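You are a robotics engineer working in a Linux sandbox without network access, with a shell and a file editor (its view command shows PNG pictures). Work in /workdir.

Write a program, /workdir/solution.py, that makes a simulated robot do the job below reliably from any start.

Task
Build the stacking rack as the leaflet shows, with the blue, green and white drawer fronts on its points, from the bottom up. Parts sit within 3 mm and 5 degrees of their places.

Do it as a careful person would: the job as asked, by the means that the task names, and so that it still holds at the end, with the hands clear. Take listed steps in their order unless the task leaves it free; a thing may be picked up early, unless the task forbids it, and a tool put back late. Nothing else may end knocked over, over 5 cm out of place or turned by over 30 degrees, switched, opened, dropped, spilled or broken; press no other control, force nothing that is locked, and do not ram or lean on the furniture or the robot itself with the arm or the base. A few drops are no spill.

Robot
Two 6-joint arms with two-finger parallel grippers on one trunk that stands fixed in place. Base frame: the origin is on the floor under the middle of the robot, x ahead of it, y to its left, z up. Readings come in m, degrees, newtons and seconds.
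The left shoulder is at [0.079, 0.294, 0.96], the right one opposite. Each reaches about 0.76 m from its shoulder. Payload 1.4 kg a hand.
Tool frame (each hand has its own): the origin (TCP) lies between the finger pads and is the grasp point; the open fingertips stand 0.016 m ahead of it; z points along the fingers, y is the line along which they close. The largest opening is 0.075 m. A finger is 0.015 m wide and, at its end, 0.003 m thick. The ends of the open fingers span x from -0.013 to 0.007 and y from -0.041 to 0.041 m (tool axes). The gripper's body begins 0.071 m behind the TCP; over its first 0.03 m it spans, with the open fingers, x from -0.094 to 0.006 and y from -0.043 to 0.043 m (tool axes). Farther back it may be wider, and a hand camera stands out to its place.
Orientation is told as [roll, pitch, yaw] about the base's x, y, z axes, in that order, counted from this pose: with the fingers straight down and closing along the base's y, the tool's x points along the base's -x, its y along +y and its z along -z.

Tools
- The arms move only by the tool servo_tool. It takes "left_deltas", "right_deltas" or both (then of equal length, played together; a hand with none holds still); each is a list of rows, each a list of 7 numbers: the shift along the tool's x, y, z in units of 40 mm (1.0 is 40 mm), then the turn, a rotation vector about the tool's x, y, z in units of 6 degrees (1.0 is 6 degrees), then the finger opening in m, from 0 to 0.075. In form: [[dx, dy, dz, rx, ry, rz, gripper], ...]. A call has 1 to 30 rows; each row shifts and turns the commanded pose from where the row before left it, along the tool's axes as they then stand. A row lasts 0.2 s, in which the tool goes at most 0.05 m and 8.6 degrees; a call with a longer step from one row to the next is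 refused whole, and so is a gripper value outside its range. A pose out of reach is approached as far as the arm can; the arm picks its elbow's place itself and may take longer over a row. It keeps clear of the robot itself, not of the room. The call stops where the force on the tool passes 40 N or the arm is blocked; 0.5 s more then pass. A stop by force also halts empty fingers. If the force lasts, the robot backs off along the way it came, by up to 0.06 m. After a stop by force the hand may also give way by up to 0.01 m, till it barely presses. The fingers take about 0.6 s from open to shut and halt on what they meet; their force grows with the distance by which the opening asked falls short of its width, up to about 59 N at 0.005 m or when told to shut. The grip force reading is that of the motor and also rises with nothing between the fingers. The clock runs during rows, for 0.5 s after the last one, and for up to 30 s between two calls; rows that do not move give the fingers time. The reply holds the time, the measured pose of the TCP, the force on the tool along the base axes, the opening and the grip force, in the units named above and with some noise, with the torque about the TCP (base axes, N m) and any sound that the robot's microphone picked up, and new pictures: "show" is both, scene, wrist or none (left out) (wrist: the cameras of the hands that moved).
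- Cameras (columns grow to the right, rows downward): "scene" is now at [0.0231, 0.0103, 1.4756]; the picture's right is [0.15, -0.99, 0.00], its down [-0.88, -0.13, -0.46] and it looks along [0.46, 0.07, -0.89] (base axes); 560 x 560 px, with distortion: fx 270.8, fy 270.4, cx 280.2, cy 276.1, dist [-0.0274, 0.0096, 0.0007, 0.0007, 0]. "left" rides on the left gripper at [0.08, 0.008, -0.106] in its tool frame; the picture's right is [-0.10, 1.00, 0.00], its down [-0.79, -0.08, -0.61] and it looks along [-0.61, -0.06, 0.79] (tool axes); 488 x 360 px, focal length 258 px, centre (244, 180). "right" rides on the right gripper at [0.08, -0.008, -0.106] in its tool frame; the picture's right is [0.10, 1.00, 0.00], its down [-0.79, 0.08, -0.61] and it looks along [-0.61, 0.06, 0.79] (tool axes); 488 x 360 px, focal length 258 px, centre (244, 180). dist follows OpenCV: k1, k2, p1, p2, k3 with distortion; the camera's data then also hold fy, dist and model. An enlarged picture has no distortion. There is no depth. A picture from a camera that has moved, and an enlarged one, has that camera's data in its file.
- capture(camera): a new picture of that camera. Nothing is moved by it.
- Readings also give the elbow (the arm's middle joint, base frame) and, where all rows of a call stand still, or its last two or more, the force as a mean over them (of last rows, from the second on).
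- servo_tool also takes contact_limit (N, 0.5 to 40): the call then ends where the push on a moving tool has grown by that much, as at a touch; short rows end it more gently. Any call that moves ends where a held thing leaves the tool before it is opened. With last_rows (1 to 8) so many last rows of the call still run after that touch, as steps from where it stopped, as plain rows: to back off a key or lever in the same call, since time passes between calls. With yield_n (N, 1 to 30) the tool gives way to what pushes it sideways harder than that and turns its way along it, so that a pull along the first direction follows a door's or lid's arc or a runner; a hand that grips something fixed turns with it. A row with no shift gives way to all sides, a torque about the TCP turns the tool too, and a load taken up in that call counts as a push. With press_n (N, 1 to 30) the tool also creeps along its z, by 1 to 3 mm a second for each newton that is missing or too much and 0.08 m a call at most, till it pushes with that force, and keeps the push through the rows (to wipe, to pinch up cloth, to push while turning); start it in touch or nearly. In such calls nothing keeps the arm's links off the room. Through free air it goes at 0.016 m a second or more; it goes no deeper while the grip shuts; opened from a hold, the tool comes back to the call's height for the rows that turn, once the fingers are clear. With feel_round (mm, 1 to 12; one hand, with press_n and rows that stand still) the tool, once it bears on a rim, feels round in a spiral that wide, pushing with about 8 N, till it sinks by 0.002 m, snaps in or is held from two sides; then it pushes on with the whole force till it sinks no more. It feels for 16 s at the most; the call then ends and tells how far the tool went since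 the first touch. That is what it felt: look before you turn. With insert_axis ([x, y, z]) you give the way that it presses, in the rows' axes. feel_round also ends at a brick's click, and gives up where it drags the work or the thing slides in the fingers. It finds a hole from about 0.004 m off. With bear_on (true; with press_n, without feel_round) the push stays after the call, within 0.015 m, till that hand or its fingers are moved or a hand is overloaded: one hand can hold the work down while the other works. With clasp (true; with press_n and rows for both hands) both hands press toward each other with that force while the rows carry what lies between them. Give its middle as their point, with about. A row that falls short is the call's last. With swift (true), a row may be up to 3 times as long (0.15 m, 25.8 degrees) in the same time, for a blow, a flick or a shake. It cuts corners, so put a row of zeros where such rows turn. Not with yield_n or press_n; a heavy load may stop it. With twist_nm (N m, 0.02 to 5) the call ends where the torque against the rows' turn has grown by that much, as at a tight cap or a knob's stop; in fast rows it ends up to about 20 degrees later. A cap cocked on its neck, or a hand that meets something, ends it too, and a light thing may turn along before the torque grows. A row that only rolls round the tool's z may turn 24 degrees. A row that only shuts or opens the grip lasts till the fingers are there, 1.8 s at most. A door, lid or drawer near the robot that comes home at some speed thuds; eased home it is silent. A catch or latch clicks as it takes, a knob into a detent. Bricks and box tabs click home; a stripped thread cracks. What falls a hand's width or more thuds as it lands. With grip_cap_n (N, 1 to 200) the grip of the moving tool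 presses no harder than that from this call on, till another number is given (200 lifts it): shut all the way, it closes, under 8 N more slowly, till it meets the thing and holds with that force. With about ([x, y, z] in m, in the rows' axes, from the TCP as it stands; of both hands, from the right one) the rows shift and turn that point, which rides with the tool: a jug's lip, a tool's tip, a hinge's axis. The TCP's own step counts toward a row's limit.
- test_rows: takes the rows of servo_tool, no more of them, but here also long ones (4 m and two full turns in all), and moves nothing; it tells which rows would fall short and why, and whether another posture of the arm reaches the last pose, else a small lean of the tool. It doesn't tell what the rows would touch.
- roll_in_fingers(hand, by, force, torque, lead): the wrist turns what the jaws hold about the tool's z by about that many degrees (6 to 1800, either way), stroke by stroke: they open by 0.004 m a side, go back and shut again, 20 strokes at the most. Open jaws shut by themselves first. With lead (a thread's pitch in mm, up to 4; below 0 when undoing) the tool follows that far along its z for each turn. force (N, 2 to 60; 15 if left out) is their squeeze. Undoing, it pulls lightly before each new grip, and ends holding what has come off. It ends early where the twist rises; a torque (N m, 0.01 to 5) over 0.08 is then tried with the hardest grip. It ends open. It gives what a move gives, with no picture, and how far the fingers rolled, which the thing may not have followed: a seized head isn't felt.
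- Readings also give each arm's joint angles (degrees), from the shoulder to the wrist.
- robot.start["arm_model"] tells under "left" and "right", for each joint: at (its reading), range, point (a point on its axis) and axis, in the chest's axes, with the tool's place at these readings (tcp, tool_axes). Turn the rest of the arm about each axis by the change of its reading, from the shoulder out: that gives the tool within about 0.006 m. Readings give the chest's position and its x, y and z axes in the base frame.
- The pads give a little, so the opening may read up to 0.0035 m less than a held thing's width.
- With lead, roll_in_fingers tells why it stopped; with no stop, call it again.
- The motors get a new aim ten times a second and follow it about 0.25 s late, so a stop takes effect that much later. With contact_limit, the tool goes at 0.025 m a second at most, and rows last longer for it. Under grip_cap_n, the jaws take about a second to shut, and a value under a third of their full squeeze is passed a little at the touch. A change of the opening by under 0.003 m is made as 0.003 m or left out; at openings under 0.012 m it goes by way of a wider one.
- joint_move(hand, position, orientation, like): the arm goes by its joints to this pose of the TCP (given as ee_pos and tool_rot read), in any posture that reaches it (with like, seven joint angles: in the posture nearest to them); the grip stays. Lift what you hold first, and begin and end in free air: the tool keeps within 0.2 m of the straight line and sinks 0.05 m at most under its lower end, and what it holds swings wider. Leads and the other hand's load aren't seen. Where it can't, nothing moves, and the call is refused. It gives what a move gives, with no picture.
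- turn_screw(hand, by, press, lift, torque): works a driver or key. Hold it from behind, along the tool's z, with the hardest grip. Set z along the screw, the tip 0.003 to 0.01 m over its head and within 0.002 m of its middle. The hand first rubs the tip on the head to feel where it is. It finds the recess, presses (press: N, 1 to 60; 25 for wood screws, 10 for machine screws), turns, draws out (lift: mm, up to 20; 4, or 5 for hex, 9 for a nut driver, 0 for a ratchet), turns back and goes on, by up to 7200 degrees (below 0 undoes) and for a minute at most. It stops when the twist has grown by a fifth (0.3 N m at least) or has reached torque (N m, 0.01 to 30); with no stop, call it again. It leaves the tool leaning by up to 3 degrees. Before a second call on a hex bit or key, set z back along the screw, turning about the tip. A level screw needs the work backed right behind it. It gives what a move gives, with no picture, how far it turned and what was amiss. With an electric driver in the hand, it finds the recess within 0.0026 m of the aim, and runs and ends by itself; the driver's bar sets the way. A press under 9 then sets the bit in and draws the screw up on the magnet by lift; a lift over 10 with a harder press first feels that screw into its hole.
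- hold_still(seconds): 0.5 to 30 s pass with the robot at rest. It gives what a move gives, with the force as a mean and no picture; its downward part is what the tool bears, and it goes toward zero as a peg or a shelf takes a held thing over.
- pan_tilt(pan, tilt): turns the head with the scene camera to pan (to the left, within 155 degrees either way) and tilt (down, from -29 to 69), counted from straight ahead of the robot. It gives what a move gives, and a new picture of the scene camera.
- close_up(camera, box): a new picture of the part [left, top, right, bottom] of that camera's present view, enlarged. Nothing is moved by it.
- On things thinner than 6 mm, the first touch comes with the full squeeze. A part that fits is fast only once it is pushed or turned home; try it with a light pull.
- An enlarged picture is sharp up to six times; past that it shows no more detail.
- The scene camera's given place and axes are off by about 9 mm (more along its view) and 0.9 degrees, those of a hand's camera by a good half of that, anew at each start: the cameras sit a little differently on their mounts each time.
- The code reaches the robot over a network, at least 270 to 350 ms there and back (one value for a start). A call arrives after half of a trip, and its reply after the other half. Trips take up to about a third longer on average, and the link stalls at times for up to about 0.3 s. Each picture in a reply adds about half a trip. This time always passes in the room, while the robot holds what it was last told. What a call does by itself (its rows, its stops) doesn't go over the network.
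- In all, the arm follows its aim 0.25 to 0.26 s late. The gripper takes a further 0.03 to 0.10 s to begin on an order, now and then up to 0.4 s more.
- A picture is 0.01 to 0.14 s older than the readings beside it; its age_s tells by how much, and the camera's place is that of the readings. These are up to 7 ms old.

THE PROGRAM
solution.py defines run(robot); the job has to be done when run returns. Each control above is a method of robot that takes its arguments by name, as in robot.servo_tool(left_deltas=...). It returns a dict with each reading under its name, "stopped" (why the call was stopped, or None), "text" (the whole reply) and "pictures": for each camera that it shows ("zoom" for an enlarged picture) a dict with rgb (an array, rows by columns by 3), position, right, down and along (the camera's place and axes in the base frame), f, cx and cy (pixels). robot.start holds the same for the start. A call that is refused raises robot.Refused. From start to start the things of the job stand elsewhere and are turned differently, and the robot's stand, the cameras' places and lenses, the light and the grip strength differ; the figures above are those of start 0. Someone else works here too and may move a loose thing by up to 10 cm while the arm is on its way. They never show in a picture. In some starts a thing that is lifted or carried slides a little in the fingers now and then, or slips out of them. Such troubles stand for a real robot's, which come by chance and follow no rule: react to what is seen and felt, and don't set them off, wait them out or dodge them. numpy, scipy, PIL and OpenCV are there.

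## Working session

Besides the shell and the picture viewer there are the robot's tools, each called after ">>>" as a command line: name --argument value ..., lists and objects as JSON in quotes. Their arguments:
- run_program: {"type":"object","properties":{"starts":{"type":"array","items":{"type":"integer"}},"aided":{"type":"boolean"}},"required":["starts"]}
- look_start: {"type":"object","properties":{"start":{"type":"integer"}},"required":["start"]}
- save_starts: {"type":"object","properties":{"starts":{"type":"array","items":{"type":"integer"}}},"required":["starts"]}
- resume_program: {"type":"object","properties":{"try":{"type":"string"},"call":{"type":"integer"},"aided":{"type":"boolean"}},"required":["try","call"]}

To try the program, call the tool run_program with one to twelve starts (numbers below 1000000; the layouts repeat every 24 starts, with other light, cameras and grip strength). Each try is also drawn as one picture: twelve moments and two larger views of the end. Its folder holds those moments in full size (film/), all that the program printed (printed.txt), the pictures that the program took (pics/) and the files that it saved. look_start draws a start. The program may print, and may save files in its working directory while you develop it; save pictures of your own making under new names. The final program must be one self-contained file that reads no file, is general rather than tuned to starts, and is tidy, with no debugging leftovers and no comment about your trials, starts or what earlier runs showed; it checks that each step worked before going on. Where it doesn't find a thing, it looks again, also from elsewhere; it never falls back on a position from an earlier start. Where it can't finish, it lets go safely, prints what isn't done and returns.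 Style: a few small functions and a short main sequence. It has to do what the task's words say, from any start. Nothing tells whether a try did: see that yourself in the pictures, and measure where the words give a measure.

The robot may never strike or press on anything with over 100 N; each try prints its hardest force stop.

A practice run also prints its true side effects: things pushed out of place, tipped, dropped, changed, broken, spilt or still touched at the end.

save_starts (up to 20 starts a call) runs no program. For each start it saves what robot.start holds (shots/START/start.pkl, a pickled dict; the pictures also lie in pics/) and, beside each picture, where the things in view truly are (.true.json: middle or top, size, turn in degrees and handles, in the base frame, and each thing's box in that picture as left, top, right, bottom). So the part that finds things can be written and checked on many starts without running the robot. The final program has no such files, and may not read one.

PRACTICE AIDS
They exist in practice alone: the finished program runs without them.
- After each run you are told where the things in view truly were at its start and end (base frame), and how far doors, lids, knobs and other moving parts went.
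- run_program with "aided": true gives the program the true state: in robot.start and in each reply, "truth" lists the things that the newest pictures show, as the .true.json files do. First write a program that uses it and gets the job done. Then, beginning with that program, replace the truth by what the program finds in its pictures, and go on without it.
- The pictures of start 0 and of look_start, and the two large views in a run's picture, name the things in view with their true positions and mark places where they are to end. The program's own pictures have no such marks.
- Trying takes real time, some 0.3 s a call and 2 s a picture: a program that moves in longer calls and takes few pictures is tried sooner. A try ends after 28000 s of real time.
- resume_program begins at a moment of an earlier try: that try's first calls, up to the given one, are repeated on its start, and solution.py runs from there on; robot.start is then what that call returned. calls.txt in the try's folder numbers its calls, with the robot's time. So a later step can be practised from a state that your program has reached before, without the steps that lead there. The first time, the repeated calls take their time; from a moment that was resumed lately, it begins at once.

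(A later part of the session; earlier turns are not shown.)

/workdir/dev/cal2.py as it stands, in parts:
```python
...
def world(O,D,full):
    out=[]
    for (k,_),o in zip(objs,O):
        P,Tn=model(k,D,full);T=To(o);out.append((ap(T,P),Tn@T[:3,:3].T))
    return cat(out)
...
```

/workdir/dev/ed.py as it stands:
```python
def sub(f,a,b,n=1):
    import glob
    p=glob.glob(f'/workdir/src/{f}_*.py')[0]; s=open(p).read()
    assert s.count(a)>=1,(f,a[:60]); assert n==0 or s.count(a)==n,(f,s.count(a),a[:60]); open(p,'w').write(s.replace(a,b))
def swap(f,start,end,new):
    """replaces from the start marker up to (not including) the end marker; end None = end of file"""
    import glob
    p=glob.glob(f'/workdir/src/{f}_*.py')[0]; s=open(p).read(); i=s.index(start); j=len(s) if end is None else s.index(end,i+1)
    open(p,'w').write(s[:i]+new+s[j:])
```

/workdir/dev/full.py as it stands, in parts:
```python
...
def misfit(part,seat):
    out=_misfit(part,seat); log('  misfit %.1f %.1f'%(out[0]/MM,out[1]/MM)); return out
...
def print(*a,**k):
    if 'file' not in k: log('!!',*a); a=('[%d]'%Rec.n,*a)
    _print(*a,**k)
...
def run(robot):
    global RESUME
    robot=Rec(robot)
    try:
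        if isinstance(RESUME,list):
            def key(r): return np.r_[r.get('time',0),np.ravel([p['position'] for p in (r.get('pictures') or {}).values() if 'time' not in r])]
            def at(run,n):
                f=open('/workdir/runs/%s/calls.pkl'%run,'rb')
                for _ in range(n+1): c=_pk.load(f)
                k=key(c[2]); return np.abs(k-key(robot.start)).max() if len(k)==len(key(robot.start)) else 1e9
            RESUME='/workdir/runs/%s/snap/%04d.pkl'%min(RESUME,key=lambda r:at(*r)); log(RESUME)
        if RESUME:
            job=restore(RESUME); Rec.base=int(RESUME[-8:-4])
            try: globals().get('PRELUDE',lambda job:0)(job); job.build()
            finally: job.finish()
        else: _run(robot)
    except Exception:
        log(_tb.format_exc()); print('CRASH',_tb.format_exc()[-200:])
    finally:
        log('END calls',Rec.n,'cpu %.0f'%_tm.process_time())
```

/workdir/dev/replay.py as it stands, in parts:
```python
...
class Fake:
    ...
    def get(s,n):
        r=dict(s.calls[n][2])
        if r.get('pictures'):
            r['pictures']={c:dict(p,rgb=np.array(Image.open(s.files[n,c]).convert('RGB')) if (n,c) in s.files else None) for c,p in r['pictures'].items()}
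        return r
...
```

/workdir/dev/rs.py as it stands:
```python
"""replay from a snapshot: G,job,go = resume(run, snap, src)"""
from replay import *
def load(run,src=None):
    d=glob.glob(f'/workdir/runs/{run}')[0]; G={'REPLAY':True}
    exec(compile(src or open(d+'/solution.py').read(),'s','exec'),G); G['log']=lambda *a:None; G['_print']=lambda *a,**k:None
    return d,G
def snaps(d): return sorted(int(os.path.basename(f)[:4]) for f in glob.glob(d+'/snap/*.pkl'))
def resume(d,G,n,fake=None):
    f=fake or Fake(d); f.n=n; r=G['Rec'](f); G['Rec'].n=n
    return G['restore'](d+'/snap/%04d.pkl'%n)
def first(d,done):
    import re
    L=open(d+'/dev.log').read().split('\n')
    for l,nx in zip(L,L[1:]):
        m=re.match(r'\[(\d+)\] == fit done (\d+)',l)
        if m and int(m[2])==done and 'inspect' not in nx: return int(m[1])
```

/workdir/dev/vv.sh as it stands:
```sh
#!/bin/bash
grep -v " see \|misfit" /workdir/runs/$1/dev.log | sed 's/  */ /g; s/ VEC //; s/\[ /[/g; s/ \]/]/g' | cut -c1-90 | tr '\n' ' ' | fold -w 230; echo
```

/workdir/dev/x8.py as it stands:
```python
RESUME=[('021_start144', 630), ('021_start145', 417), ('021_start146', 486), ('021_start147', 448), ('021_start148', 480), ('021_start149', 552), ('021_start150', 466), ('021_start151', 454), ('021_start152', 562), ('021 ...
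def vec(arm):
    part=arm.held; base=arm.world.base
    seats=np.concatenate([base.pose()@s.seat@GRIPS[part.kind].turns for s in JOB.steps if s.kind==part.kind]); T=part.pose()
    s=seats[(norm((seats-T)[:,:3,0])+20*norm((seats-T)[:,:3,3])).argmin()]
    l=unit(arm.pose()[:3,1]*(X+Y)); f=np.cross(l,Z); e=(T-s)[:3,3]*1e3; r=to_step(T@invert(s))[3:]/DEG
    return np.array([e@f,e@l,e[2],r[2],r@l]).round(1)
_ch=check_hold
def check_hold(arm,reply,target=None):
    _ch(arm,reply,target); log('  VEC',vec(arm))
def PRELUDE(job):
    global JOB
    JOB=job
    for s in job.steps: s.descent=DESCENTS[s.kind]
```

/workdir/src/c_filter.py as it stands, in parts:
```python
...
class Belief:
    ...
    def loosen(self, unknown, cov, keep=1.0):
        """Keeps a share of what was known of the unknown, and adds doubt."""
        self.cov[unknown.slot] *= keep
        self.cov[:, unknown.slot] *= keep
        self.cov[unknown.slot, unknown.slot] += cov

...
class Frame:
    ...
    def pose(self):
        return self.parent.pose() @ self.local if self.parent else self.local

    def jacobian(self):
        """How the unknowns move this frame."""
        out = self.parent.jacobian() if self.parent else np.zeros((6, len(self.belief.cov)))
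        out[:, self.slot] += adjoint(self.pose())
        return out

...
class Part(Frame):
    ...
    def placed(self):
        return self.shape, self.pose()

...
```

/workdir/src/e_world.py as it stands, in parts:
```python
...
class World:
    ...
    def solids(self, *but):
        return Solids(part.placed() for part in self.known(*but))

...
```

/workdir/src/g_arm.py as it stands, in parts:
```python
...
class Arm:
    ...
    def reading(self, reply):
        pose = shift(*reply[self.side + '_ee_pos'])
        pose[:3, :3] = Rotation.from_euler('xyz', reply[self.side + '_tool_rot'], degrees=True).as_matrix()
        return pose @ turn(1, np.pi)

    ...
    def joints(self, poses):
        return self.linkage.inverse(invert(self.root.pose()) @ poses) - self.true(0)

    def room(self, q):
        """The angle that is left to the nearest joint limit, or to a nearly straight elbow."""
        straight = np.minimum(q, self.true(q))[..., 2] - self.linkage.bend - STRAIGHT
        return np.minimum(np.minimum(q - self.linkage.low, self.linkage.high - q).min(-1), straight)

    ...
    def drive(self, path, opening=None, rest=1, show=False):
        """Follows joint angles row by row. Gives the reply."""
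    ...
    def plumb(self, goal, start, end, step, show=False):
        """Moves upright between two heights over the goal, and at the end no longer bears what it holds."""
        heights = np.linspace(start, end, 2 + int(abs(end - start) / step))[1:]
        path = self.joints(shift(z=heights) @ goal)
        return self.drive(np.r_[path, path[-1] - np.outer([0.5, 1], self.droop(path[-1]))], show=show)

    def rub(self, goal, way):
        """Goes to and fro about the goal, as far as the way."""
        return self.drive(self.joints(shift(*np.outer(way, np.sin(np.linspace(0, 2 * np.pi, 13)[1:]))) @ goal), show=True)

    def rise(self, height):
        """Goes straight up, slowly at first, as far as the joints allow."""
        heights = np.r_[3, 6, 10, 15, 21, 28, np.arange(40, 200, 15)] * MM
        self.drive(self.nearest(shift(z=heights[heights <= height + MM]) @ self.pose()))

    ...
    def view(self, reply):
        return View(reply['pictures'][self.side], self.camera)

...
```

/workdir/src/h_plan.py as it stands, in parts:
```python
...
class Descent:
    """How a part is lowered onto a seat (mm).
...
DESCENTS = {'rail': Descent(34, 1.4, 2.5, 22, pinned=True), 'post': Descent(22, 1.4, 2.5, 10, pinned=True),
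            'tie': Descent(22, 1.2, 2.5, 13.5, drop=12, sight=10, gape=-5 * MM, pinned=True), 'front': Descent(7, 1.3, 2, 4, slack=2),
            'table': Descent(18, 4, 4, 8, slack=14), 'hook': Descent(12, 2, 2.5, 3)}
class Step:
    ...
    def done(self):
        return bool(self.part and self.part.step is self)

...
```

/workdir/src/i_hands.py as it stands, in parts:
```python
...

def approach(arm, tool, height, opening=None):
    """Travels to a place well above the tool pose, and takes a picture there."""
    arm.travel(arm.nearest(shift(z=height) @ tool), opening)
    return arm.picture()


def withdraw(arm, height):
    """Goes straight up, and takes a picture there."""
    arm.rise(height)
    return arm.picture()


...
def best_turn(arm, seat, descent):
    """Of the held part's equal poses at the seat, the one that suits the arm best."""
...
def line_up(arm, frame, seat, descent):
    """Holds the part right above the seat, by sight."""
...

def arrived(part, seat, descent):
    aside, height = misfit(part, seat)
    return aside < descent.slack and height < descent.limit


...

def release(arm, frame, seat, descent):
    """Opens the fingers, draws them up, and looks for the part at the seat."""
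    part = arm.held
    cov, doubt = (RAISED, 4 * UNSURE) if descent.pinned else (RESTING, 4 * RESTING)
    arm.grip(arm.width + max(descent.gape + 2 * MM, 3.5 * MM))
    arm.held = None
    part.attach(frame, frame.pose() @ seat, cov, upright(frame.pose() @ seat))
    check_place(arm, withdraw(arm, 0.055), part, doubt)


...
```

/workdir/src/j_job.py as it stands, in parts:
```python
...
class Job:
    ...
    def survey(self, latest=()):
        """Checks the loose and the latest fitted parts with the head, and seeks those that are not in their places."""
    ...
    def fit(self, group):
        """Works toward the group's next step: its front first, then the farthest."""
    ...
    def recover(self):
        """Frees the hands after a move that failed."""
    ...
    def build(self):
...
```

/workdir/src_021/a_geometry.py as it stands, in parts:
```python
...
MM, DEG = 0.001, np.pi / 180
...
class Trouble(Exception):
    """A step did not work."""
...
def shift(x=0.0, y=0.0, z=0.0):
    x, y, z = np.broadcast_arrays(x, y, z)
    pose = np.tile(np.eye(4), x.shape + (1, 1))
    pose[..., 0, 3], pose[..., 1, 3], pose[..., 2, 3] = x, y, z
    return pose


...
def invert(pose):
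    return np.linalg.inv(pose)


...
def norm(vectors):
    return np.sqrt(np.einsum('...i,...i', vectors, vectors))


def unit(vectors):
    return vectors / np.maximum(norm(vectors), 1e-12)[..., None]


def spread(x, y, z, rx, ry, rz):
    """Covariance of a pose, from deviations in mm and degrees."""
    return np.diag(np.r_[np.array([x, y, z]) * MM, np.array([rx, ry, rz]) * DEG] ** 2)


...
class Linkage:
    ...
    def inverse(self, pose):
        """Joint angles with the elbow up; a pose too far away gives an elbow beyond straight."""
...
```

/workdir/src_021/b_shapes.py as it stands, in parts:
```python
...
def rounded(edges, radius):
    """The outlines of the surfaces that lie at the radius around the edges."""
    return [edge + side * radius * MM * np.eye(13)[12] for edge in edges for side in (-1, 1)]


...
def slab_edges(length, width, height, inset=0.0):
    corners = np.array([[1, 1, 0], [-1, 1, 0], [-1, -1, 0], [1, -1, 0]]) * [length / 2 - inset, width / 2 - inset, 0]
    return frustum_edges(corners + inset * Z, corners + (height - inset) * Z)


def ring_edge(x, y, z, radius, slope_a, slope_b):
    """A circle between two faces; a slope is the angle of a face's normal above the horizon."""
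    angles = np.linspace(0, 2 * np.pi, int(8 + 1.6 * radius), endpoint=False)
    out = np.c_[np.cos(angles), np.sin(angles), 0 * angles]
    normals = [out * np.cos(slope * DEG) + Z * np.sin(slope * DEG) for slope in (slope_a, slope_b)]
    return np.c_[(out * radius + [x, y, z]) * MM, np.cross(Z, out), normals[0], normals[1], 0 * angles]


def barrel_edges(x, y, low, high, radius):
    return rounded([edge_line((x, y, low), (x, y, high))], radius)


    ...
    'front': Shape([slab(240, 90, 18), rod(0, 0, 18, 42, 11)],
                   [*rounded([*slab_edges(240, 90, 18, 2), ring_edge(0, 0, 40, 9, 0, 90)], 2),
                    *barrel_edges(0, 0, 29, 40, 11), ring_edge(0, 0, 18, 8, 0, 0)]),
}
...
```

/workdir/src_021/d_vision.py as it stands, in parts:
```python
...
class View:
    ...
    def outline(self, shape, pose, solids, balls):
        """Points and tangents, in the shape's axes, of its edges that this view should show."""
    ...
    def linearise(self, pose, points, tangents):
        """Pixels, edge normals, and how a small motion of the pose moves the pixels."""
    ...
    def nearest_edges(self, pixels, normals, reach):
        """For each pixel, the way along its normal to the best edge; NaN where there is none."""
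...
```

View /workdir/v/a.png

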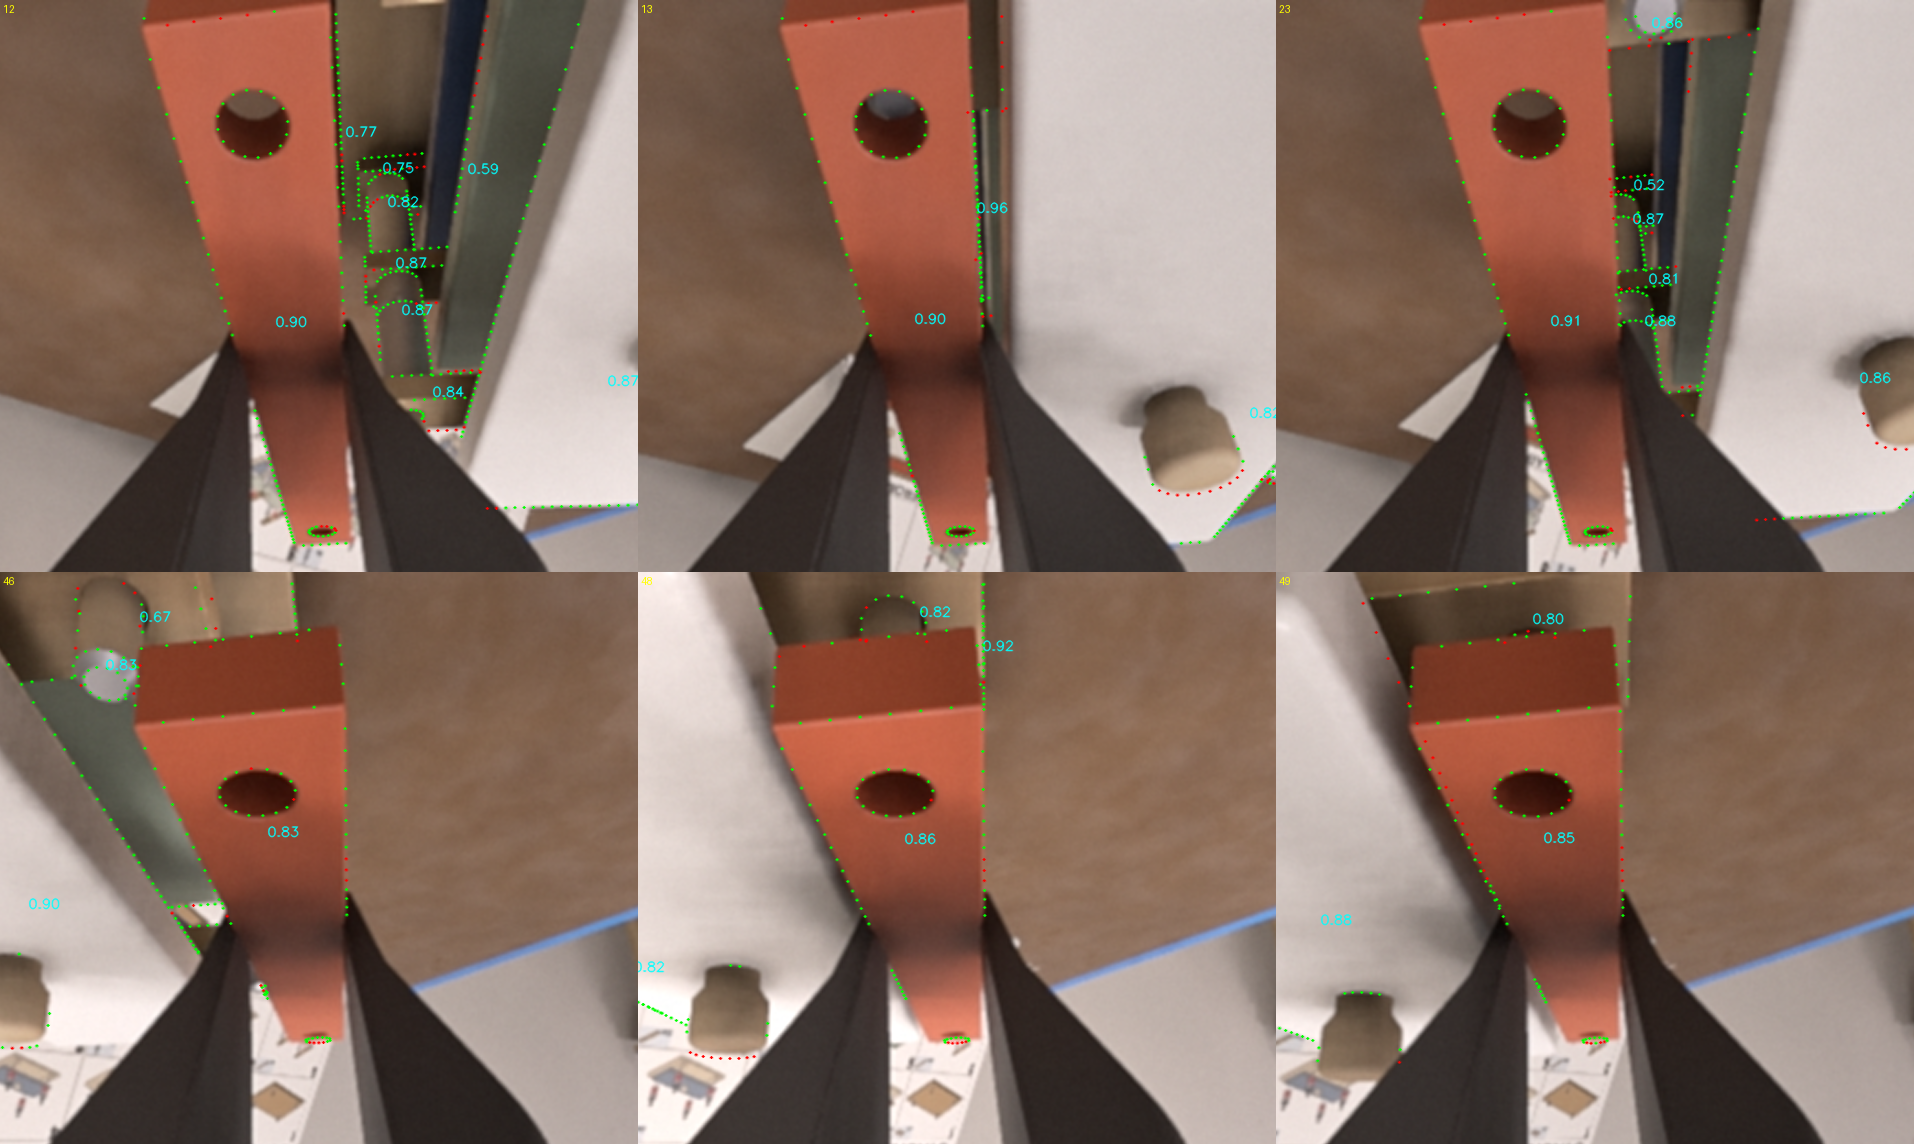

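```bash
cd /workdir/dev; export OMP_NUM_THREADS=1; cat > kn.py <<'E'
from rs import *
import collections
np.set_printoptions(precision=2,suppress=True,linewidth=200)
D=collections.defaultdict(list)
for run in sys.argv[1:]:
    d,G=load(run); n=first(d,16); job=resume(d,G,n); norm=G['norm']
    def on(world,view,balls,shares):
        if view.size[0]>600: return
        for p in shares:
            if p.kind!='front' or shares[p]<.6 or norm((p.pose()-view.camera.pose())[:3,3])>.25: continue
            pts,tg=view.outline(*p.placed(),world.solids(),balls); px,nr,_=view.linearise(p.pose(),pts,tg); m=view.nearest_edges(px,nr,4)
            eye=(np.linalg.inv(p.pose())@view.camera.pose())[:3,3]; dist=norm(pts-eye); r=norm(pts[:,:2]); z=pts[:,2]*1e3
            inner=np.where((r<.02)[:,None],np.c_[0*z,0*z,np.clip(z,18,34)/1e3],np.c_[np.clip(pts[:,:2],[-.11,-.035],[.11,.035]),0*z+.009])
            cen=view.linearise(p.pose(),inner,tg)[0]; sg=np.sign(((px-cen)*nr).sum(1)); mm=m*sg*dist/view.f*1e3
            el=np.degrees(np.arctan2(eye[2]-.04,norm(eye[:2]))); far=(pts[:,:2]@eye[:2])<0
            for name,sel in dict(top=(r<.02)&(z>39.8)&far,topnear=(r<.02)&(z>39.8)&~far,barrel=(r<.02)&(z>25)&(z<39.8),foot=(r<.02)&(z<20),long=(r>.02)&(abs(tg[:,0])>.9)&(z>9),short=(r>.02)&(abs(tg[:,1])>.9)&(z>9)).items():
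                if np.isfinite(mm[sel]).sum()>2: D[name,int(el//20*20)].append(np.nanmedian(mm[sel]))
    G['ON_VIEW']=on
    try:
        for k in range(8):
            try:
                if job.failed: job.recover(); job.survey(); job.failed=False
                job.fit(job.groups[-2] if not all(s.done() for s in job.groups[-2]) or k==1 else job.groups[-1])
            except G['Trouble']: job.failed=True; job.failures+=1
    except End: pass
for k in sorted(D): print(k,len(D[k]),np.percentile(D[k],[25,50,75]))
E
timeout 550 python3 kn.py 021_start14{4,5,6,7,8,9} 021_start15{0,1,3,4,5} 2>&1 | tail -30
```

```text
DIVERGED at 625 servo_tool close_up
DIVERGED at 526 servo_tool close_up
DIVERGED at 605 servo_tool close_up
('barrel', 0) 55 [-0.21 -0.16 -0.1 ]
('barrel', 20) 83 [-0.21 -0.1  -0.03]
('barrel', 40) 47 [0.   0.07 0.12]
('foot', 0) 10 [-0.16 -0.12 -0.08]
('long', 0) 62 [-0.01  0.02  0.07]
('long', 20) 181 [-0.01  0.01  0.05]
('long', 40) 43 [0.03 0.05 0.07]
('short', 0) 44 [0.1  0.25 0.36]
('short', 20) 167 [0.01 0.03 0.18]
('short', 40) 43 [0.06 0.14 0.23]
('top', 0) 46 [-0.93 -0.72 -0.22]
('top', 20) 178 [-1.21 -1.08 -0.76]
('top', 40) 48 [-1.04 -0.89 -0.77]
```

```bash
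cd /workdir/dev; cat > e_tmp.py <<'E'
from ed import *
sub('b',"""                   [*rounded([*slab_edges(240, 90, 18, 2), ring_edge(0, 0, 40, 9, 0, 90)], 2),
                    *barrel_edges(0, 0, 29, 40, 11), ring_edge(0, 0, 18, 8, 0, 0)]),""",
"""                   [*rounded(slab_edges(240, 90, 18, 2), 2), *rounded([ring_edge(0, 0, 38.2, 7.9, 0, 90)], 3),
                    *barrel_edges(0, 0, 29, 39, 10.9), ring_edge(0, 0, 18, 8, 0, 0)]),""")
swap('g','    def rub(self','    def rise(','')
swap('i','def arrived(','def release','''def sink(arm, frame, aim, seat, descent):
    """Goes down to the aim, and tells whether the part has arrived.

    A tie that comes to rest on top of its pins is rubbed over them till they slip into its holes.
    """
    def arrived():
        aside, height = misfit(arm.held, frame.pose() @ seat)
        return aside < descent.slack and height < descent.limit

    goal, end = frame.pose() @ aim @ invert(arm.held.local), descent.drop - descent.push
    check_hold(arm, arm.plumb(goal, descent.above, end, 3 * MM, show=True))
    strokes = RUBS @ arm.level_axes().T + end * Z
    for a, b in zip(strokes, strokes[1:]):
        if descent.drop and not arrived():
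            check_hold(arm, arm.drive(arm.joints(shift(*np.linspace(a, b, 6)[1:].T) @ goal), show=True))
    return arrived()


def put(arm, frame, seat, descent):
    """Lowers the held part onto a seat that is given in the frame's axes. Gives the seat as it was met.

    Before each try a rail or tie is held off to the outside, where the camera can see the pins.
    """
    part = arm.held
    seat = seat @ best_turn(arm, frame.pose() @ seat, descent)
    outside = shift(*0.025 * unit(seat[:3, 3] * (X + Y)) * (descent.pinned and part.kind != 'post'))
    for feeler in FEELERS * descent.pinned:
        check_hold(arm, approach(arm, frame.pose() @ outside @ seat @ invert(part.local), descent.sight), frame)
        aim = shift(*arm.level_axes() @ feeler @ frame.pose()[:3, :3]) @ seat
        line_up(arm, frame, aim, descent)
        if sink(arm, frame, aim, seat, descent):
            return seat
        check_hold(arm, withdraw(arm, descent.above - misfit(part, frame.pose() @ seat)[1] + 0.01))
        arm.world.belief.loosen(frame, spread(1, 1, 0, 0, 0, 0.5) * isinstance(frame, Part))
    raise Trouble(f'the {part.name} does not go home')


''')
swap('i',"RUB = 8","\n\ndef approach",'''
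# Ahead, aside and up: where to aim try by try, and the strokes that rub a tie over its pins.
FEELERS = np.array([[0, 0, 0], [0, 0, 0], [2.5, 0, 0], [0, 2, 0], [0, -2, 0], [-2.5, 0, 0]]) * MM
RUBS = np.array([[0, 0, 0], [4.5, 0, -1], [-5, 0, -2]]) * MM
''')
sub('g','''    def jacobian(self):''','''    def level_axes(self):
        """Ahead, aside and up for the hand, as columns."""
        aside = unit(self.pose()[:3, 1] * (X + Y))
        return np.c_[np.cross(aside, Z), aside, Z]

    def jacobian(self):''')
sub('h',"Descent(22, 1.2, 2.5, 13.5, drop=12,","Descent(22, 1.2, 2, 13.5, drop=13,")
E
python3 e_tmp.py; sed -n 1,16p ../src/i_hands.py; python3 build.py hooks.py full.py x8.py
```

```text
# ---------------------------------------------------------------- taking and putting

NUDGED = spread(6, 6, 0.2, 0.1, 0.1, 4)
SLID = spread(6, 1.5, 6, 2, 7, 3)
RESTING = spread(1.5, 1.5, 0.1, 0.05, 0.05, 1.5)
UNSURE = spread(1, 1, 3, 1.5, 1.5, 0.7)
RAISED = spread(0.5, 0.5, 6, 2, 2, 0.3)
PINNED = spread(0.35, 0.35, 0.2, 0.15, 0.15, 0.2)
DRAGGED = spread(12, 12, 0.1, 0.05, 0.05, 8)

# Ahead, aside and up: where to aim try by try, and the strokes that rub a tie over its pins.
FEELERS = np.array([[0, 0, 0], [0, 0, 0], [2.5, 0, 0], [0, 2, 0], [0, -2, 0], [-2.5, 0, 0]]) * MM
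RUBS = np.array([[0, 0, 0], [4.5, 0, -1], [-5, 0, -2]]) * MM
```

>>> resume_program --try "021_start144" --call 630 --aided true

```text
start 144: the program ran to its end; ended at 1748 s after 85 calls; force stops 0; side effects: none; picture: runs/023_start144/film.png
truly, at the start (base frame, m): rack base middle [0.588, 0.299, 0.764], turned -93.0 degrees; pointed rail middle [0.446, 0.032, 0.751], turned 77.0 degrees; pointed rail middle [0.564, -0.056, 0.751], turned -94.0 degrees; blue slab front middle [0.524, 0.576, 0.761], turned -86.0 degrees; rack post middle [0.37, -0.079, 0.785], turned -122.0 degrees; rack post middle [0.426, -0.054, 0.785], turned -61.0 degrees; rack post middle [0.517, -0.158, 0.785], turned -93.0 degrees; rack post middle [0.627, -0.151, 0.785], turned -101.0 degrees; pointed rail middle [0.486, 0.101, 0.751], turned -90.0 degrees; pointed rail middle [0.446, -0.306, 0.751], turned 77.0 degrees; green slab front middle [0.655, 0.57, 0.761], turned -84.0 degrees; rack post middle [0.404, -0.131, 0.785], turned -107.0 degrees; rack post middle [0.465, -0.166, 0.785], turned -115.0 degrees; rack post middle [0.507, -0.206, 0.785], turned -89.0 degrees; rack post middle [0.653, -0.212, 0.785], turned -54.0 degrees; pointed rail middle [0.765, 0.176, 0.751], turned 44.0 degrees
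truly, at the end (base frame, m): rack base middle [0.497, 0.274, 0.764], turned -139.0 degrees; pointed rail middle [0.562, 0.329, 0.771], turned 41.0 degrees; pointed rail middle [0.562, 0.329, 0.845], turned -139.0 degrees; blue slab front middle [0.497, 0.274, 0.803], turned -139.0 degrees; rack post middle [0.52, 0.378, 0.817], turned 87.0 degrees; rack post middle [0.603, 0.281, 0.891], turned -94.0 degrees; rack post middle [0.475, 0.17, 0.891], turned -87.0 degrees; pointed rail middle [0.434, 0.218, 0.771], turned -139.0 degrees; pointed rail middle [0.561, 0.329, 0.919], turned 41.0 degrees; green slab front middle [0.497, 0.274, 0.877], turned -139.0 degrees; rack post middle [0.475, 0.169, 0.817], turned -104.0 degrees; rack post middle [0.391, 0.266, 0.817], turned 6.0 degrees; rack post middle [0.52, 0.377, 0.891], turned -10.0 degrees; rack post middle [0.391, 0.266, 0.891], turned 6.0 degrees; pointed rail middle [0.433, 0.218, 0.919], turned 41.0 degrees; pointed rail middle [0.434, 0.218, 0.845], turned 41.0 degrees
[85] The rack is built.
```

>>> resume_program --try "021_start154" --call 610 --aided true

```text
start 154: the program ran to its end; ended at 1901 s after 174 calls; force stops 0; side effects: none; picture: runs/024_start154/film.png
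truly, at the start (base frame, m): rack base middle [0.508, 0.174, 0.764], turned -85.0 degrees; pointed rail middle [0.307, -0.048, 0.751], turned 179.0 degrees; pointed rail middle [0.484, -0.426, 0.751], turned -102.0 degrees; blue slab front middle [0.477, 0.497, 0.761], turned -87.0 degrees; rack post middle [0.322, -0.236, 0.785], turned -106.0 degrees; rack post middle [0.393, -0.145, 0.785], turned -54.0 degrees; rack post middle [0.57, -0.193, 0.785], turned -92.0 degrees; rack post middle [0.491, -0.236, 0.785], turned -102.0 degrees; pointed rail middle [0.442, -0.11, 0.751], turned 0.0 degrees; pointed rail middle [0.777, -0.149, 0.751], turned -158.0 degrees; green slab front middle [0.595, 0.493, 0.761], turned -90.0 degrees; rack post middle [0.324, -0.294, 0.785], turned -84.0 degrees; rack post middle [0.517, -0.189, 0.785], turned -73.0 degrees; rack post middle [0.436, -0.268, 0.785], turned -88.0 degrees; rack post middle [0.628, -0.205, 0.785], turned -103.0 degrees; pointed rail middle [0.534, -0.057, 0.751], turned -150.0 degrees
truly, at the end (base frame, m): rack base middle [0.463, 0.159, 0.764], turned -63.0 degrees; pointed rail middle [0.502, 0.083, 0.771], turned -63.0 degrees; pointed rail middle [0.424, 0.235, 0.845], turned -63.0 degrees; blue slab front middle [0.463, 0.157, 0.803], turned -62.0 degrees; rack post middle [0.367, 0.206, 0.817], turned -121.0 degrees; pointed rail middle [0.501, 0.084, 0.845], turned -63.0 degrees; pointed rail middle [0.49, 0.12, 0.91], turned -97.0 degrees; green slab front middle [0.458, 0.161, 0.877], turned -61.0 degrees; rack post middle [0.556, 0.112, 0.892], turned -18.0 degrees; rack post middle [0.445, 0.054, 0.891], turned -50.0 degrees; rack post middle [0.445, 0.055, 0.817], turned -20.0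 degrees; rack post middle [0.367, 0.206, 0.891], turned -94.0 degrees; pointed rail middle [0.424, 0.235, 0.771], turned -63.0 degrees; pointed rail middle [0.425, 0.235, 0.919], turned -63.0 degrees; white slab front middle [0.299, 0.1, 0.766], turned 141.0 degrees; tie bar middle [0.426, -0.119, 0.746], turned -70.0 degrees
[3] Trouble: the tie is not where it was expected.
[14] Trouble: the tie is not where it was expected.
[25] Trouble: the tie is not where it was expected.
[37] Trouble: the tie is not where it was expected.
[59] Trouble: the base is not where it was expected.
[112] Trouble: the tie is not where it was expected.
[124] Trouble: the tie is not where it was expected.
[136] Trouble: the tie is not where it was expected.
[148] Trouble: the tie is not where it was expected.
[160] Trouble: the tie is not where it was expected.
[172] Trouble: the tie is not where it was expected.
[174] Not fitted: tie, tie.
[174] CRASH   self.repeat(self.fit, group)
    ~~~~~~~~~~~^^^^^^^^^^^^^^^^^
  File "solution.py", line 1969, in repeat
    raise Trouble('the work makes no headway')
<run_path>.Trouble: the work makes no headway
```

>>> resume_program --try "021_start148" --call 480 --aided true

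```text
start 148: the program ran to its end; ended at 1326 s after 109 calls; force stops 0; side effects: none; picture: runs/025_start148/film.png
truly, at the start (base frame, m): rack base middle [0.57, 0.265, 0.764], turned 2.0 degrees; pointed rail middle [0.325, 0.021, 0.751], turned 6.0 degrees; pointed rail middle [0.396, 0.04, 0.751], turned 1.0 degrees; blue slab front middle [0.472, 0.659, 0.761], turned -87.0 degrees; rack post middle [0.339, -0.092, 0.785], turned -86.0 degrees; rack post middle [0.407, -0.104, 0.785], turned -94.0 degrees; rack post middle [0.544, 0.013, 0.785], turned -88.0 degrees; rack post middle [0.59, 0.026, 0.785], turned -115.0 degrees; pointed rail middle [0.452, -0.004, 0.751], turned -2.0 degrees; pointed rail middle [0.5, 0.018, 0.751], turned -2.0 degrees; green slab front middle [0.615, 0.64, 0.761], turned -74.0 degrees; rack post middle [0.363, -0.19, 0.785], turned -90.0 degrees; rack post middle [0.41, -0.195, 0.785], turned -115.0 degrees; rack post middle [0.537, -0.095, 0.785], turned -100.0 degrees; rack post middle [0.496, -0.166, 0.785], turned -94.0 degrees; pointed rail middle [0.739, 0.092, 0.751], turned -130.0 degrees
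truly, at the end (base frame, m): rack base middle [0.487, 0.269, 0.764], turned 36.0 degrees; pointed rail middle [0.419, 0.219, 0.771], turned 36.0 degrees; pointed rail middle [0.557, 0.318, 0.771], turned 36.0 degrees; blue slab front middle [0.486, 0.27, 0.803], turned -144.0 degrees; rack post middle [0.594, 0.266, 0.817], turned -64.0 degrees; rack post middle [0.519, 0.37, 0.817], turned 46.0 degrees; rack post middle [0.456, 0.167, 0.817], turned -143.0 degrees; rack post middle [0.594, 0.266, 0.891], turned -108.0 degrees; pointed rail middle [0.419, 0.219, 0.845], turned 36.0 degrees; pointed rail middle [0.557, 0.318, 0.845], turned 35.0 degrees; green slab front middle [0.487, 0.269, 0.877], turned -144.0 degrees; rack post middle [0.381, 0.271, 0.817], turned 19.0 degrees; rack post middle [0.519, 0.371, 0.891], turned 13.0 degrees; rack post middle [0.456, 0.167, 0.891], turned -106.0 degrees; rack post middle [0.382, 0.271, 0.891], turned 36.0 degrees; pointed rail middle [0.557, 0.319, 0.919], turned -145.0 degrees
[3] Trouble: the tie is not where it was expected.
[15] Trouble: the tie is not where it was expected.
[31] Trouble: the fingers missed the tie.
[42] Trouble: the tie is not where it was expected.
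[53] Trouble: the tie is not where it was expected.
[64] Trouble: the tie is not where it was expected.
[65] Trouble: the left arm has no clear path.
[76] Trouble: the tie is not where it was expected.
[87] Trouble: the tie is not where it was expected.
[98] Trouble: the tie is not where it was expected.
[108] Trouble: the tie is not where it was expected.
[109] Not fitted: tie, tie.
[109] CRASH   self.repeat(self.fit, group)
    ~~~~~~~~~~~^^^^^^^^^^^^^^^^^
  File "solution.py", line 1969, in repeat
    raise Trouble('the work makes no headway')
<run_path>.Trouble: the work makes no headway
```

>>> resume_program --try "021_start155" --call 429 --aided true

```text
start 155: the program ran to its end; ended at 1237 s after 51 calls; force stops 0; side effects: none; picture: runs/026_start155/film.png
truly, at the start (base frame, m): rack base middle [0.494, 0.189, 0.764], turned 119.0 degrees; pointed rail middle [0.273, -0.015, 0.751], turned -171.0 degrees; pointed rail middle [0.334, -0.06, 0.751], turned 0.0 degrees; blue slab front middle [0.425, 0.543, 0.761], turned -88.0 degrees; rack post middle [0.266, -0.181, 0.785], turned -59.0 degrees; rack post middle [0.377, -0.084, 0.785], turned -83.0 degrees; rack post middle [0.441, -0.101, 0.785], turned -119.0 degrees; rack post middle [0.454, -0.211, 0.785], turned -110.0 degrees; pointed rail middle [0.576, -0.077, 0.751], turned 64.0 degrees; pointed rail middle [0.44, -0.364, 0.751], turned 117.0 degrees; green slab front middle [0.558, 0.475, 0.761], turned -81.0 degrees; rack post middle [0.266, -0.124, 0.785], turned -91.0 degrees; rack post middle [0.358, -0.257, 0.785], turned -68.0 degrees; rack post middle [0.538, -0.19, 0.785], turned -74.0 degrees; rack post middle [0.512, -0.247, 0.785], turned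 -62.0 degrees; pointed rail middle [0.662, -0.22, 0.751], turned -23.0 degrees
truly, at the end (base frame, m): rack base middle [0.526, 0.233, 0.764], turned 88.0 degrees; pointed rail middle [0.523, 0.148, 0.771], turned -92.0 degrees; pointed rail middle [0.523, 0.148, 0.845], turned 88.0 degrees; blue slab front middle [0.525, 0.233, 0.803], turned -92.0 degrees; rack post middle [0.465, 0.32, 0.817], turned -72.0 degrees; rack post middle [0.592, 0.316, 0.891], turned -53.0 degrees; pointed rail middle [0.529, 0.318, 0.771], turned 88.0 degrees; pointed rail middle [0.528, 0.319, 0.845], turned 88.0 degrees; green slab front middle [0.517, 0.236, 0.877], turned -92.0 degrees; rack post middle [0.459, 0.15, 0.817], turned -150.0 degrees; rack post middle [0.587, 0.146, 0.891], turned -12.0 degrees; rack post middle [0.459, 0.15, 0.891], turned -125.0 degrees; rack post middle [0.464, 0.321, 0.891], turned 14.0 degrees; pointed rail middle [0.523, 0.148, 0.919], turned -92.0 degrees; pointed rail middle [0.528, 0.318, 0.919], turned 88.0 degrees; white slab front middle [0.644, 0.266, 0.837], turned 25.0 degrees
[3] Trouble: the tie is not where it was expected.
[25] Trouble: the base is not where it was expected.
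[27] Trouble: there is no room to put the tie down.
[29] Trouble: there is no room to put the tie down.
[31] Trouble: there is no room to put the tie down.
[33] Trouble: there is no room to put the tie down.
[35] Trouble: there is no room to put the tie down.
[37] Trouble: there is no room to put the tie down.
[39] Trouble: there is no room to put the tie down.
[41] Trouble: there is no room to put the tie down.
[43] Trouble: there is no room to put the tie down.
[51] Not fitted: tie, tie.
[51] CRASH   self.repeat(self.fit, group)
    ~~~~~~~~~~~^^^^^^^^^^^^^^^^^
  File "solution.py", line 1969, in repeat
    raise Trouble('the work makes no headway')
<run_path>.Trouble: the work makes no headway
```

```bash
cd /workdir/dev; head -qn1 /workdir/runs/02[3-6]*/dev.log; python3 - <<'E'
import pickle
r=pickle.load(open('/workdir/runs/024_start154/calls.pkl','rb'))[2]; print(r.keys()); print({c:{k:v for k,v in p.items()} for c,p in r.get('pictures',{}).items()})
f=open('/workdir/runs/021_start154/calls.pkl','rb')
for _ in range(611): c=pickle.load(f)
print(c[0],c[1],c[2].keys(),c[2]['pictures'])
E
./vv.sh 023_start144
```

```text
[0] /workdir/runs/021_start144/snap/0630.pkl
[0] /workdir/runs/021_start144/snap/0630.pkl
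[0] /workdir/runs/021_start144/snap/0630.pkl
[0] /workdir/runs/021_start144/snap/0630.pkl
dict_keys(['stopped', 'text', 'time', 'left_ee_pos', 'left_tool_rot', 'left_force', 'left_wrist_torque', 'left_grip_width', 'left_gripper_force', 'left_joint angles', 'left_elbow', 'right_ee_pos', 'right_tool_rot', 'right_force', 'right_wrist_torque', 'right_grip_width', 'right_gripper_force', 'right_joint angles', 'right_elbow', 'chest position', 'chest axes', 'head pan, tilt', '2.88 times; it has an f, cx and cy of its own', 'truth', 'pictures', 'arm_model'])
{'zoom': {'position': array([0.0292, 0.0161, 1.4824]), 'right': array([ 0.209 , -0.9779,  0.    ]), 'down': array([-0.8203, -0.1753, -0.5444]), 'along': array([ 0.5324,  0.1138, -0.8388]), 'f': 634.9, 'cx': -259.8, 'cy': 4.9, 'age_s': 0.037}}
close_up {'camera': 'scene', 'box': [370, 275, 560, 465]} dict_keys(['stopped', 'text', '2.88 times; it has an f, cx and cy of its own', 'truth', 'pictures']) {'zoom': {'position': array([0.0292, 0.0161, 1.4824]), 'right': array([ 0.209 , -0.9779,  0.    ]), 'down': array([-0.8203, -0.1753, -0.5444]), 'along': array([ 0.5324,  0.1138, -0.8388]), 'f': 634.9, 'cx': -259.8, 'cy': 4.9, 'age_s': 0.037}}
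[0] /workdir/runs/021_start144/snap/0630.pkl [0] == rescue done 17 [0] == fit done 17 [0] >> clasp left ti5 cost 0.5 skew 0 pitch 18 at [0.49 0.04 0.74] grip [-31. 0. 24.] head [9][-46.1 -185.4 -147.3 -41.2 0.2] [9] >> put ti5 [0.
53 0.23 0.92] t=1580 [11][0.7 -24.8 29.7 -0.2 -0.7] [12][2.8 1.2 17.6 0.3 0.4] [13][-0.4 -0.2 22.5 -0.1 -0.2] [14][2.1 -0.7 14.6 0.1 -0.7] [15][-2.1 -5.6 17.9 0. -0.6] [16][0.2 -3.5 16.8 -0.2 -1.1] [18][0.6 -3.9 25. -0.2 -1.2] [20
][1. -20.7 26.1 -0.1 -0.2] [21][-5.3 -5.7 26. -0. 0.2] [22][-0.2 -0.5 23.9 0.4 -0.1] [23][5.4 -0.1 16.9 0.3 -0.8] [24][5.9 -0.3 16.2 0.2 -0.7] [25][-1.7 -2.3 15.9 0.2 -0.8] [27][0.3 -0.3 32.2 0.1 -1.1] [29][2. -22.8 32.9 0. -0.7] 
[30][3. -0.9 24.7 -0. -0.1] [31][3.3 -0.4 11.3 0.4 -0.] [31] >> release width 22.9 t=1629 [34] == fit done 18 [34] >> clasp left ti4 cost 0.9 skew 0 pitch 34 at [0.44 0.8 0.74] grip [-36. 0. 23.] head [44][211.8 421.4 -149.5 -14.5
 0.7] [44] >> put ti4 [0.45 0.32 0.92] t=1662 [46][0.5 23.5 27.2 -0.1 0.2] [47][-0.9 -0.2 20.2 0.6 0.1] [48][-0.1 0.2 20.2 -0.3 -0.] [49][1.7 -0. 14.1 0.2 -0.4] [50][3.3 -0.7 13.7 0.1 -0.3] [51][1.8 1. 9.9 0.4 -1.] [51] >> release
 width 22.7 t=1682 [54] == fit done 19 [54] == inspect done 19 [54] FRONT wrist wh3 [-0.6 -2.2]  [54] == survey done 19 [61] FRONT head wh3 [-0.8 -1.6]  [61] offs wh3 [-0.8 -1.6 0.6] ti5 [0.1 0. -0.2] ti4 [0.1 1.2 0.] False [61] =
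= fit done 18 [61] >> clasp left wh3 cost 0.1 skew 0 pitch 26 at [0.49 0.28 0.93] grip [0. 0. 39.] head  [69][2.5 -1. 40.3 1. -0.2] [69] >> put wh3 [0.49 0.28 0.93] t=1718 [71][1.2 0.7 38.5 0.1 -0.1] [72][-1. -0.8 4.8 -0.1 0.4] [7
3][-0.4 2.2 6.1 0.3 -0.1] [74][0.5 0.2 7.8 0.2 -0.1] [75][0.1 -1.2 0.1 0. -0.] [75] >> release width 20.9 t=1732 [78] == fit done 19 [78] == inspect done 19 [78] FRONT wrist wh3 [-1.5 -0.9]  [78] == survey done 19 [85] FRONT head 
wh3 [-0.8 -0.]  [85] offs wh3 [-0.8 -0. 0.1] ti5 [0.2 0.3 -0.2] ti4 [0.1 1.2 -0.] True [85] !! The rack is built. [85] END calls 85 cpu 7 
```

```bash
cd /workdir/dev; python3 - <<'E'
s=open('full.py').read()
s=s.replace("return np.r_[r.get('time',0),np.ravel([p['position'] for p in (r.get('pictures') or {}).values() if 'time' not in r])]","return np.ravel([p['position'] for p in (r.get('pictures') or {}).values()] or r['left_ee_pos'])")
s=s.replace("""            try: globals().get('PRELUDE',lambda job:0)(job); job.build()
""","""            try: globals().get('PRELUDE',lambda job:0)(job); job.build()
            except Trouble as t: print('Giving up',t)
""")
open('full.py','w').write(s)
E
cat > cm.py <<'E'
"""cm.py RUN from to: commanded against read pose"""
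from rs import *
np.set_printoptions(precision=1,suppress=True,linewidth=220)
d,G=load(sys.argv[1]); a,b=map(int,sys.argv[2:4]); f=Fake(d); drive=G['Arm'].drive
def drv(self,path,*x,**k):
    r=drive(self,path,*x,**k)
    if a<=G['Rec'].n<=b:
        qa=self.linkage.inverse(self.aim); A=self.level_axes() if hasattr(self,'level_axes') else np.eye(3)
        print(G['Rec'].n,'aim',np.degrees(qa),'read-aim',np.degrees(self.q-qa),'mm',(self.reading(r)-self.aim)[:3,3]@A*1e3,'lag',self.lag[:3]@A*1e3,np.degrees(self.lag[3:]),'room %.0f'%np.degrees(self.room(qa)),'off-path',np.degrees(qa-path[-1]) if len(path) else '')
    return r
G['Arm'].drive=drv; os.environ['UPTO']=str(b)
try:
    if len(sys.argv)>4: job=resume(d,G,int(sys.argv[4]),f); [job.fit(g) for g in job.groups if not all(s.done() for s in g)]
    else: G['run'](f)
except End: pass
E
python3 cm.py 023_start144 11 31
```

```text
11 aim [-15.12  48.04  37.65  80.06 -15.97 -56.98] read-aim [ 0.26 -0.86  0.88 -0.44  0.26  0.69] mm [0.69 2.07 3.03] lag [-3.15 -0.75 -4.78] [0.14 0.44 0.11] room 8 off-path 
12 aim [-13.51  39.93  53.71  72.73 -15.55 -55.24] read-aim [ 0.42  0.68 -0.98  0.69  0.12  0.46] mm [ 2.78  1.79 -1.  ] lag [-3.16 -0.74 -4.78] [0.14 0.44 0.11] room 15 off-path [-0.39 -0.06  0.91 -0.48 -0.19 -0.5 ]
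13 aim [-14.    39.42  53.68  72.92 -15.9  -55.36] read-aim [ 0.29  0.4  -0.41  0.35  0.01  0.61] mm [ 1.89  1.87 -1.33] lag [-2.87 -1.72 -0.3 ] [-0.1  -0.35  0.05] room 15 off-path [-0.42 -0.66  1.   -0.8  -0.14 -0.47]
14 aim [-14.03  39.52  56.37  70.74 -16.01 -55.42] read-aim [ 0.36 -0.11 -0.5  -0.04 -0.13  0.63] mm [3.79 0.81 3.34] lag [-2.46 -1.61  0.03] [-0.19 -0.29  0.19] room 17 off-path [-0.33 -0.49  0.61 -0.52 -0.05 -0.56]
15 aim [-13.56  40.05  55.5   70.65 -15.78 -54.87] read-aim [ 0.14  0.27 -1.26  0.85 -0.27  0.29] mm [2.09 0.64 3.62] lag [-2.46 -1.61  0.03] [-0.19 -0.29  0.19] room 17 off-path [-0.33 -0.5   0.64 -0.54 -0.05 -0.56]
16 aim [-13.61  38.72  58.62  69.11 -16.   -54.95] read-aim [ 0.48 -0.33 -0.75 -0.6   0.34  0.83] mm [ 5.42 -1.98  6.6 ] lag [-2.45 -1.62  0.03] [-0.19 -0.29  0.19] room 19 off-path [-0.33 -0.48  0.59 -0.51 -0.05 -0.56]
17 aim [-13.46  38.41  55.34  70.6  -15.73 -54.68] read-aim [ 0.33  0.06  0.42 -0.42  0.19  0.57] mm [ 1.92  1.43 -2.31] lag [-2.45 -1.63  0.03] [-0.19 -0.29  0.19] room 17 off-path [-0.34 -0.5   0.64 -0.55 -0.07 -0.56]
18 aim [-13.46  38.41  55.34  70.6  -15.73 -54.68] read-aim [ 0.33  0.06  0.42 -0.42  0.19  0.57] mm [ 1.92  1.43 -2.31] lag [-2.45 -1.63  0.03] [-0.19 -0.29  0.19] room 17 off-path 
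19 aim [-15.12  48.25  36.6   80.92 -16.18 -56.55] read-aim [ 0.31 -0.5   1.4  -0.59  0.27  0.56] mm [ 0.61  2.83 -2.34] lag [-2.45 -1.62  0.03] [-0.19 -0.29  0.19] room 7 off-path [-0.32 -0.75  1.15 -0.81 -0.06 -0.55]
20 aim [-15.12  48.25  36.6   80.92 -16.18 -56.55] read-aim [ 0.34 -0.48  1.57 -0.49  0.33  0.5 ] mm [ 0.21  3.59 -3.34] lag [-2.46 -1.62  0.03] [-0.19 -0.29  0.19] room 7 off-path 
21 aim [-13.62  39.74  52.94  72.99 -15.43 -55.24] read-aim [ 0.17  0.48 -0.49  0.37  0.24  0.42] mm [ 0.65  0.6  -1.67] lag [-2.46 -1.62  0.03] [-0.19 -0.29  0.19] room 15 off-path [-0.33 -0.52  0.68 -0.56 -0.06 -0.56]
22 aim [-13.03  40.4   52.74  73.31 -16.2  -54.56] read-aim [ 0.33  0.48 -0.56  0.24  0.16  0.3 ] mm [ 2.34  0.8  -1.22] lag [-0.98 -0.28  0.51] [-0.   -0.31  0.34] room 15 off-path [-0.16 -0.54  0.6  -0.45 -0.23 -0.49]
23 aim [-13.    40.39  55.85  70.76 -16.34 -54.27] read-aim [ 0.28 -0.21 -1.24  0.36  0.17  0.39] mm [ 3.18 -1.03  7.52] lag [-2.08 -0.49  0.4 ] [-0.01 -0.16  0.13] room 17 off-path [-0.26 -0.5   0.55 -0.31 -0.16 -0.39]
24 aim [-12.91  40.45  55.29  70.71 -15.95 -54.02] read-aim [ 0.22 -0.25 -0.7   0.33 -0.02  0.38] mm [2.19 0.5  5.28] lag [-2.08 -0.49  0.4 ] [-0.01 -0.16  0.13] room 17 off-path [-0.26 -0.51  0.56 -0.32 -0.16 -0.39]
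25 aim [-13.93  38.48  58.65  69.37 -16.07 -54.96] read-aim [ 0.4   0.41 -1.62  0.49  0.08  0.36] mm [ 4.67 -1.15  4.51] lag [-2.08 -0.49  0.4 ] [-0.01 -0.16  0.13] room 19 off-path [-0.27 -0.48  0.49 -0.29 -0.17 -0.4 ]
26 aim [-13.8   39.3   52.59  73.61 -16.17 -54.99] read-aim [ 0.3  -0.08 -0.26  0.16  0.12  0.39] mm [1.81 1.39 1.83] lag [-2.08 -0.49  0.4 ] [-0.01 -0.16  0.13] room 14 off-path [-0.27 -0.51  0.55 -0.33 -0.18 -0.39]
27 aim [-13.8   39.3   52.59  73.61 -16.17 -54.99] read-aim [ 0.29 -0.08 -0.28  0.17  0.12  0.37] mm [1.75 1.31 1.83] lag [-2.08 -0.49  0.4 ] [-0.01 -0.16  0.13] room 14 off-path 
28 aim [-15.39  48.1   36.27  81.4  -16.11 -56.6 ] read-aim [ 0.5  -0.41  1.23 -0.56  0.22  0.46] mm [ 2.37  3.42 -2.27] lag [-2.08 -0.49  0.4 ] [-0.01 -0.16  0.13] room 7 off-path [-0.26 -0.71  0.96 -0.54 -0.18 -0.39]
29 aim [-15.39  48.1   36.27  81.4  -16.11 -56.6 ] read-aim [ 0.51 -0.43  0.66 -0.52  0.2   0.44] mm [3.22 2.26 0.63] lag [-2.08 -0.49  0.4 ] [-0.01 -0.16  0.13] room 7 off-path 
30 aim [-13.41  40.22  52.14  73.49 -15.67 -54.76] read-aim [ 0.26  0.37 -0.7   0.45  0.18  0.44] mm [1.59 0.92 0.22] lag [-2.07 -0.5   0.4 ] [-0.01 -0.16  0.13] room 15 off-path [-0.27 -0.52  0.58 -0.34 -0.17 -0.39]
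31 aim [-13.48  39.95  55.9   70.7  -15.86 -54.93] read-aim [ 0.41  0.23 -0.61  0.36  0.23  0.43] mm [2.54 1.35 0.96] lag [-1.9  -0.72 -1.17] [-0.03 -0.08  0.29] room 17 off-path [-0.25 -0.34  0.62 -0.43 -0.16 -0.56]
```

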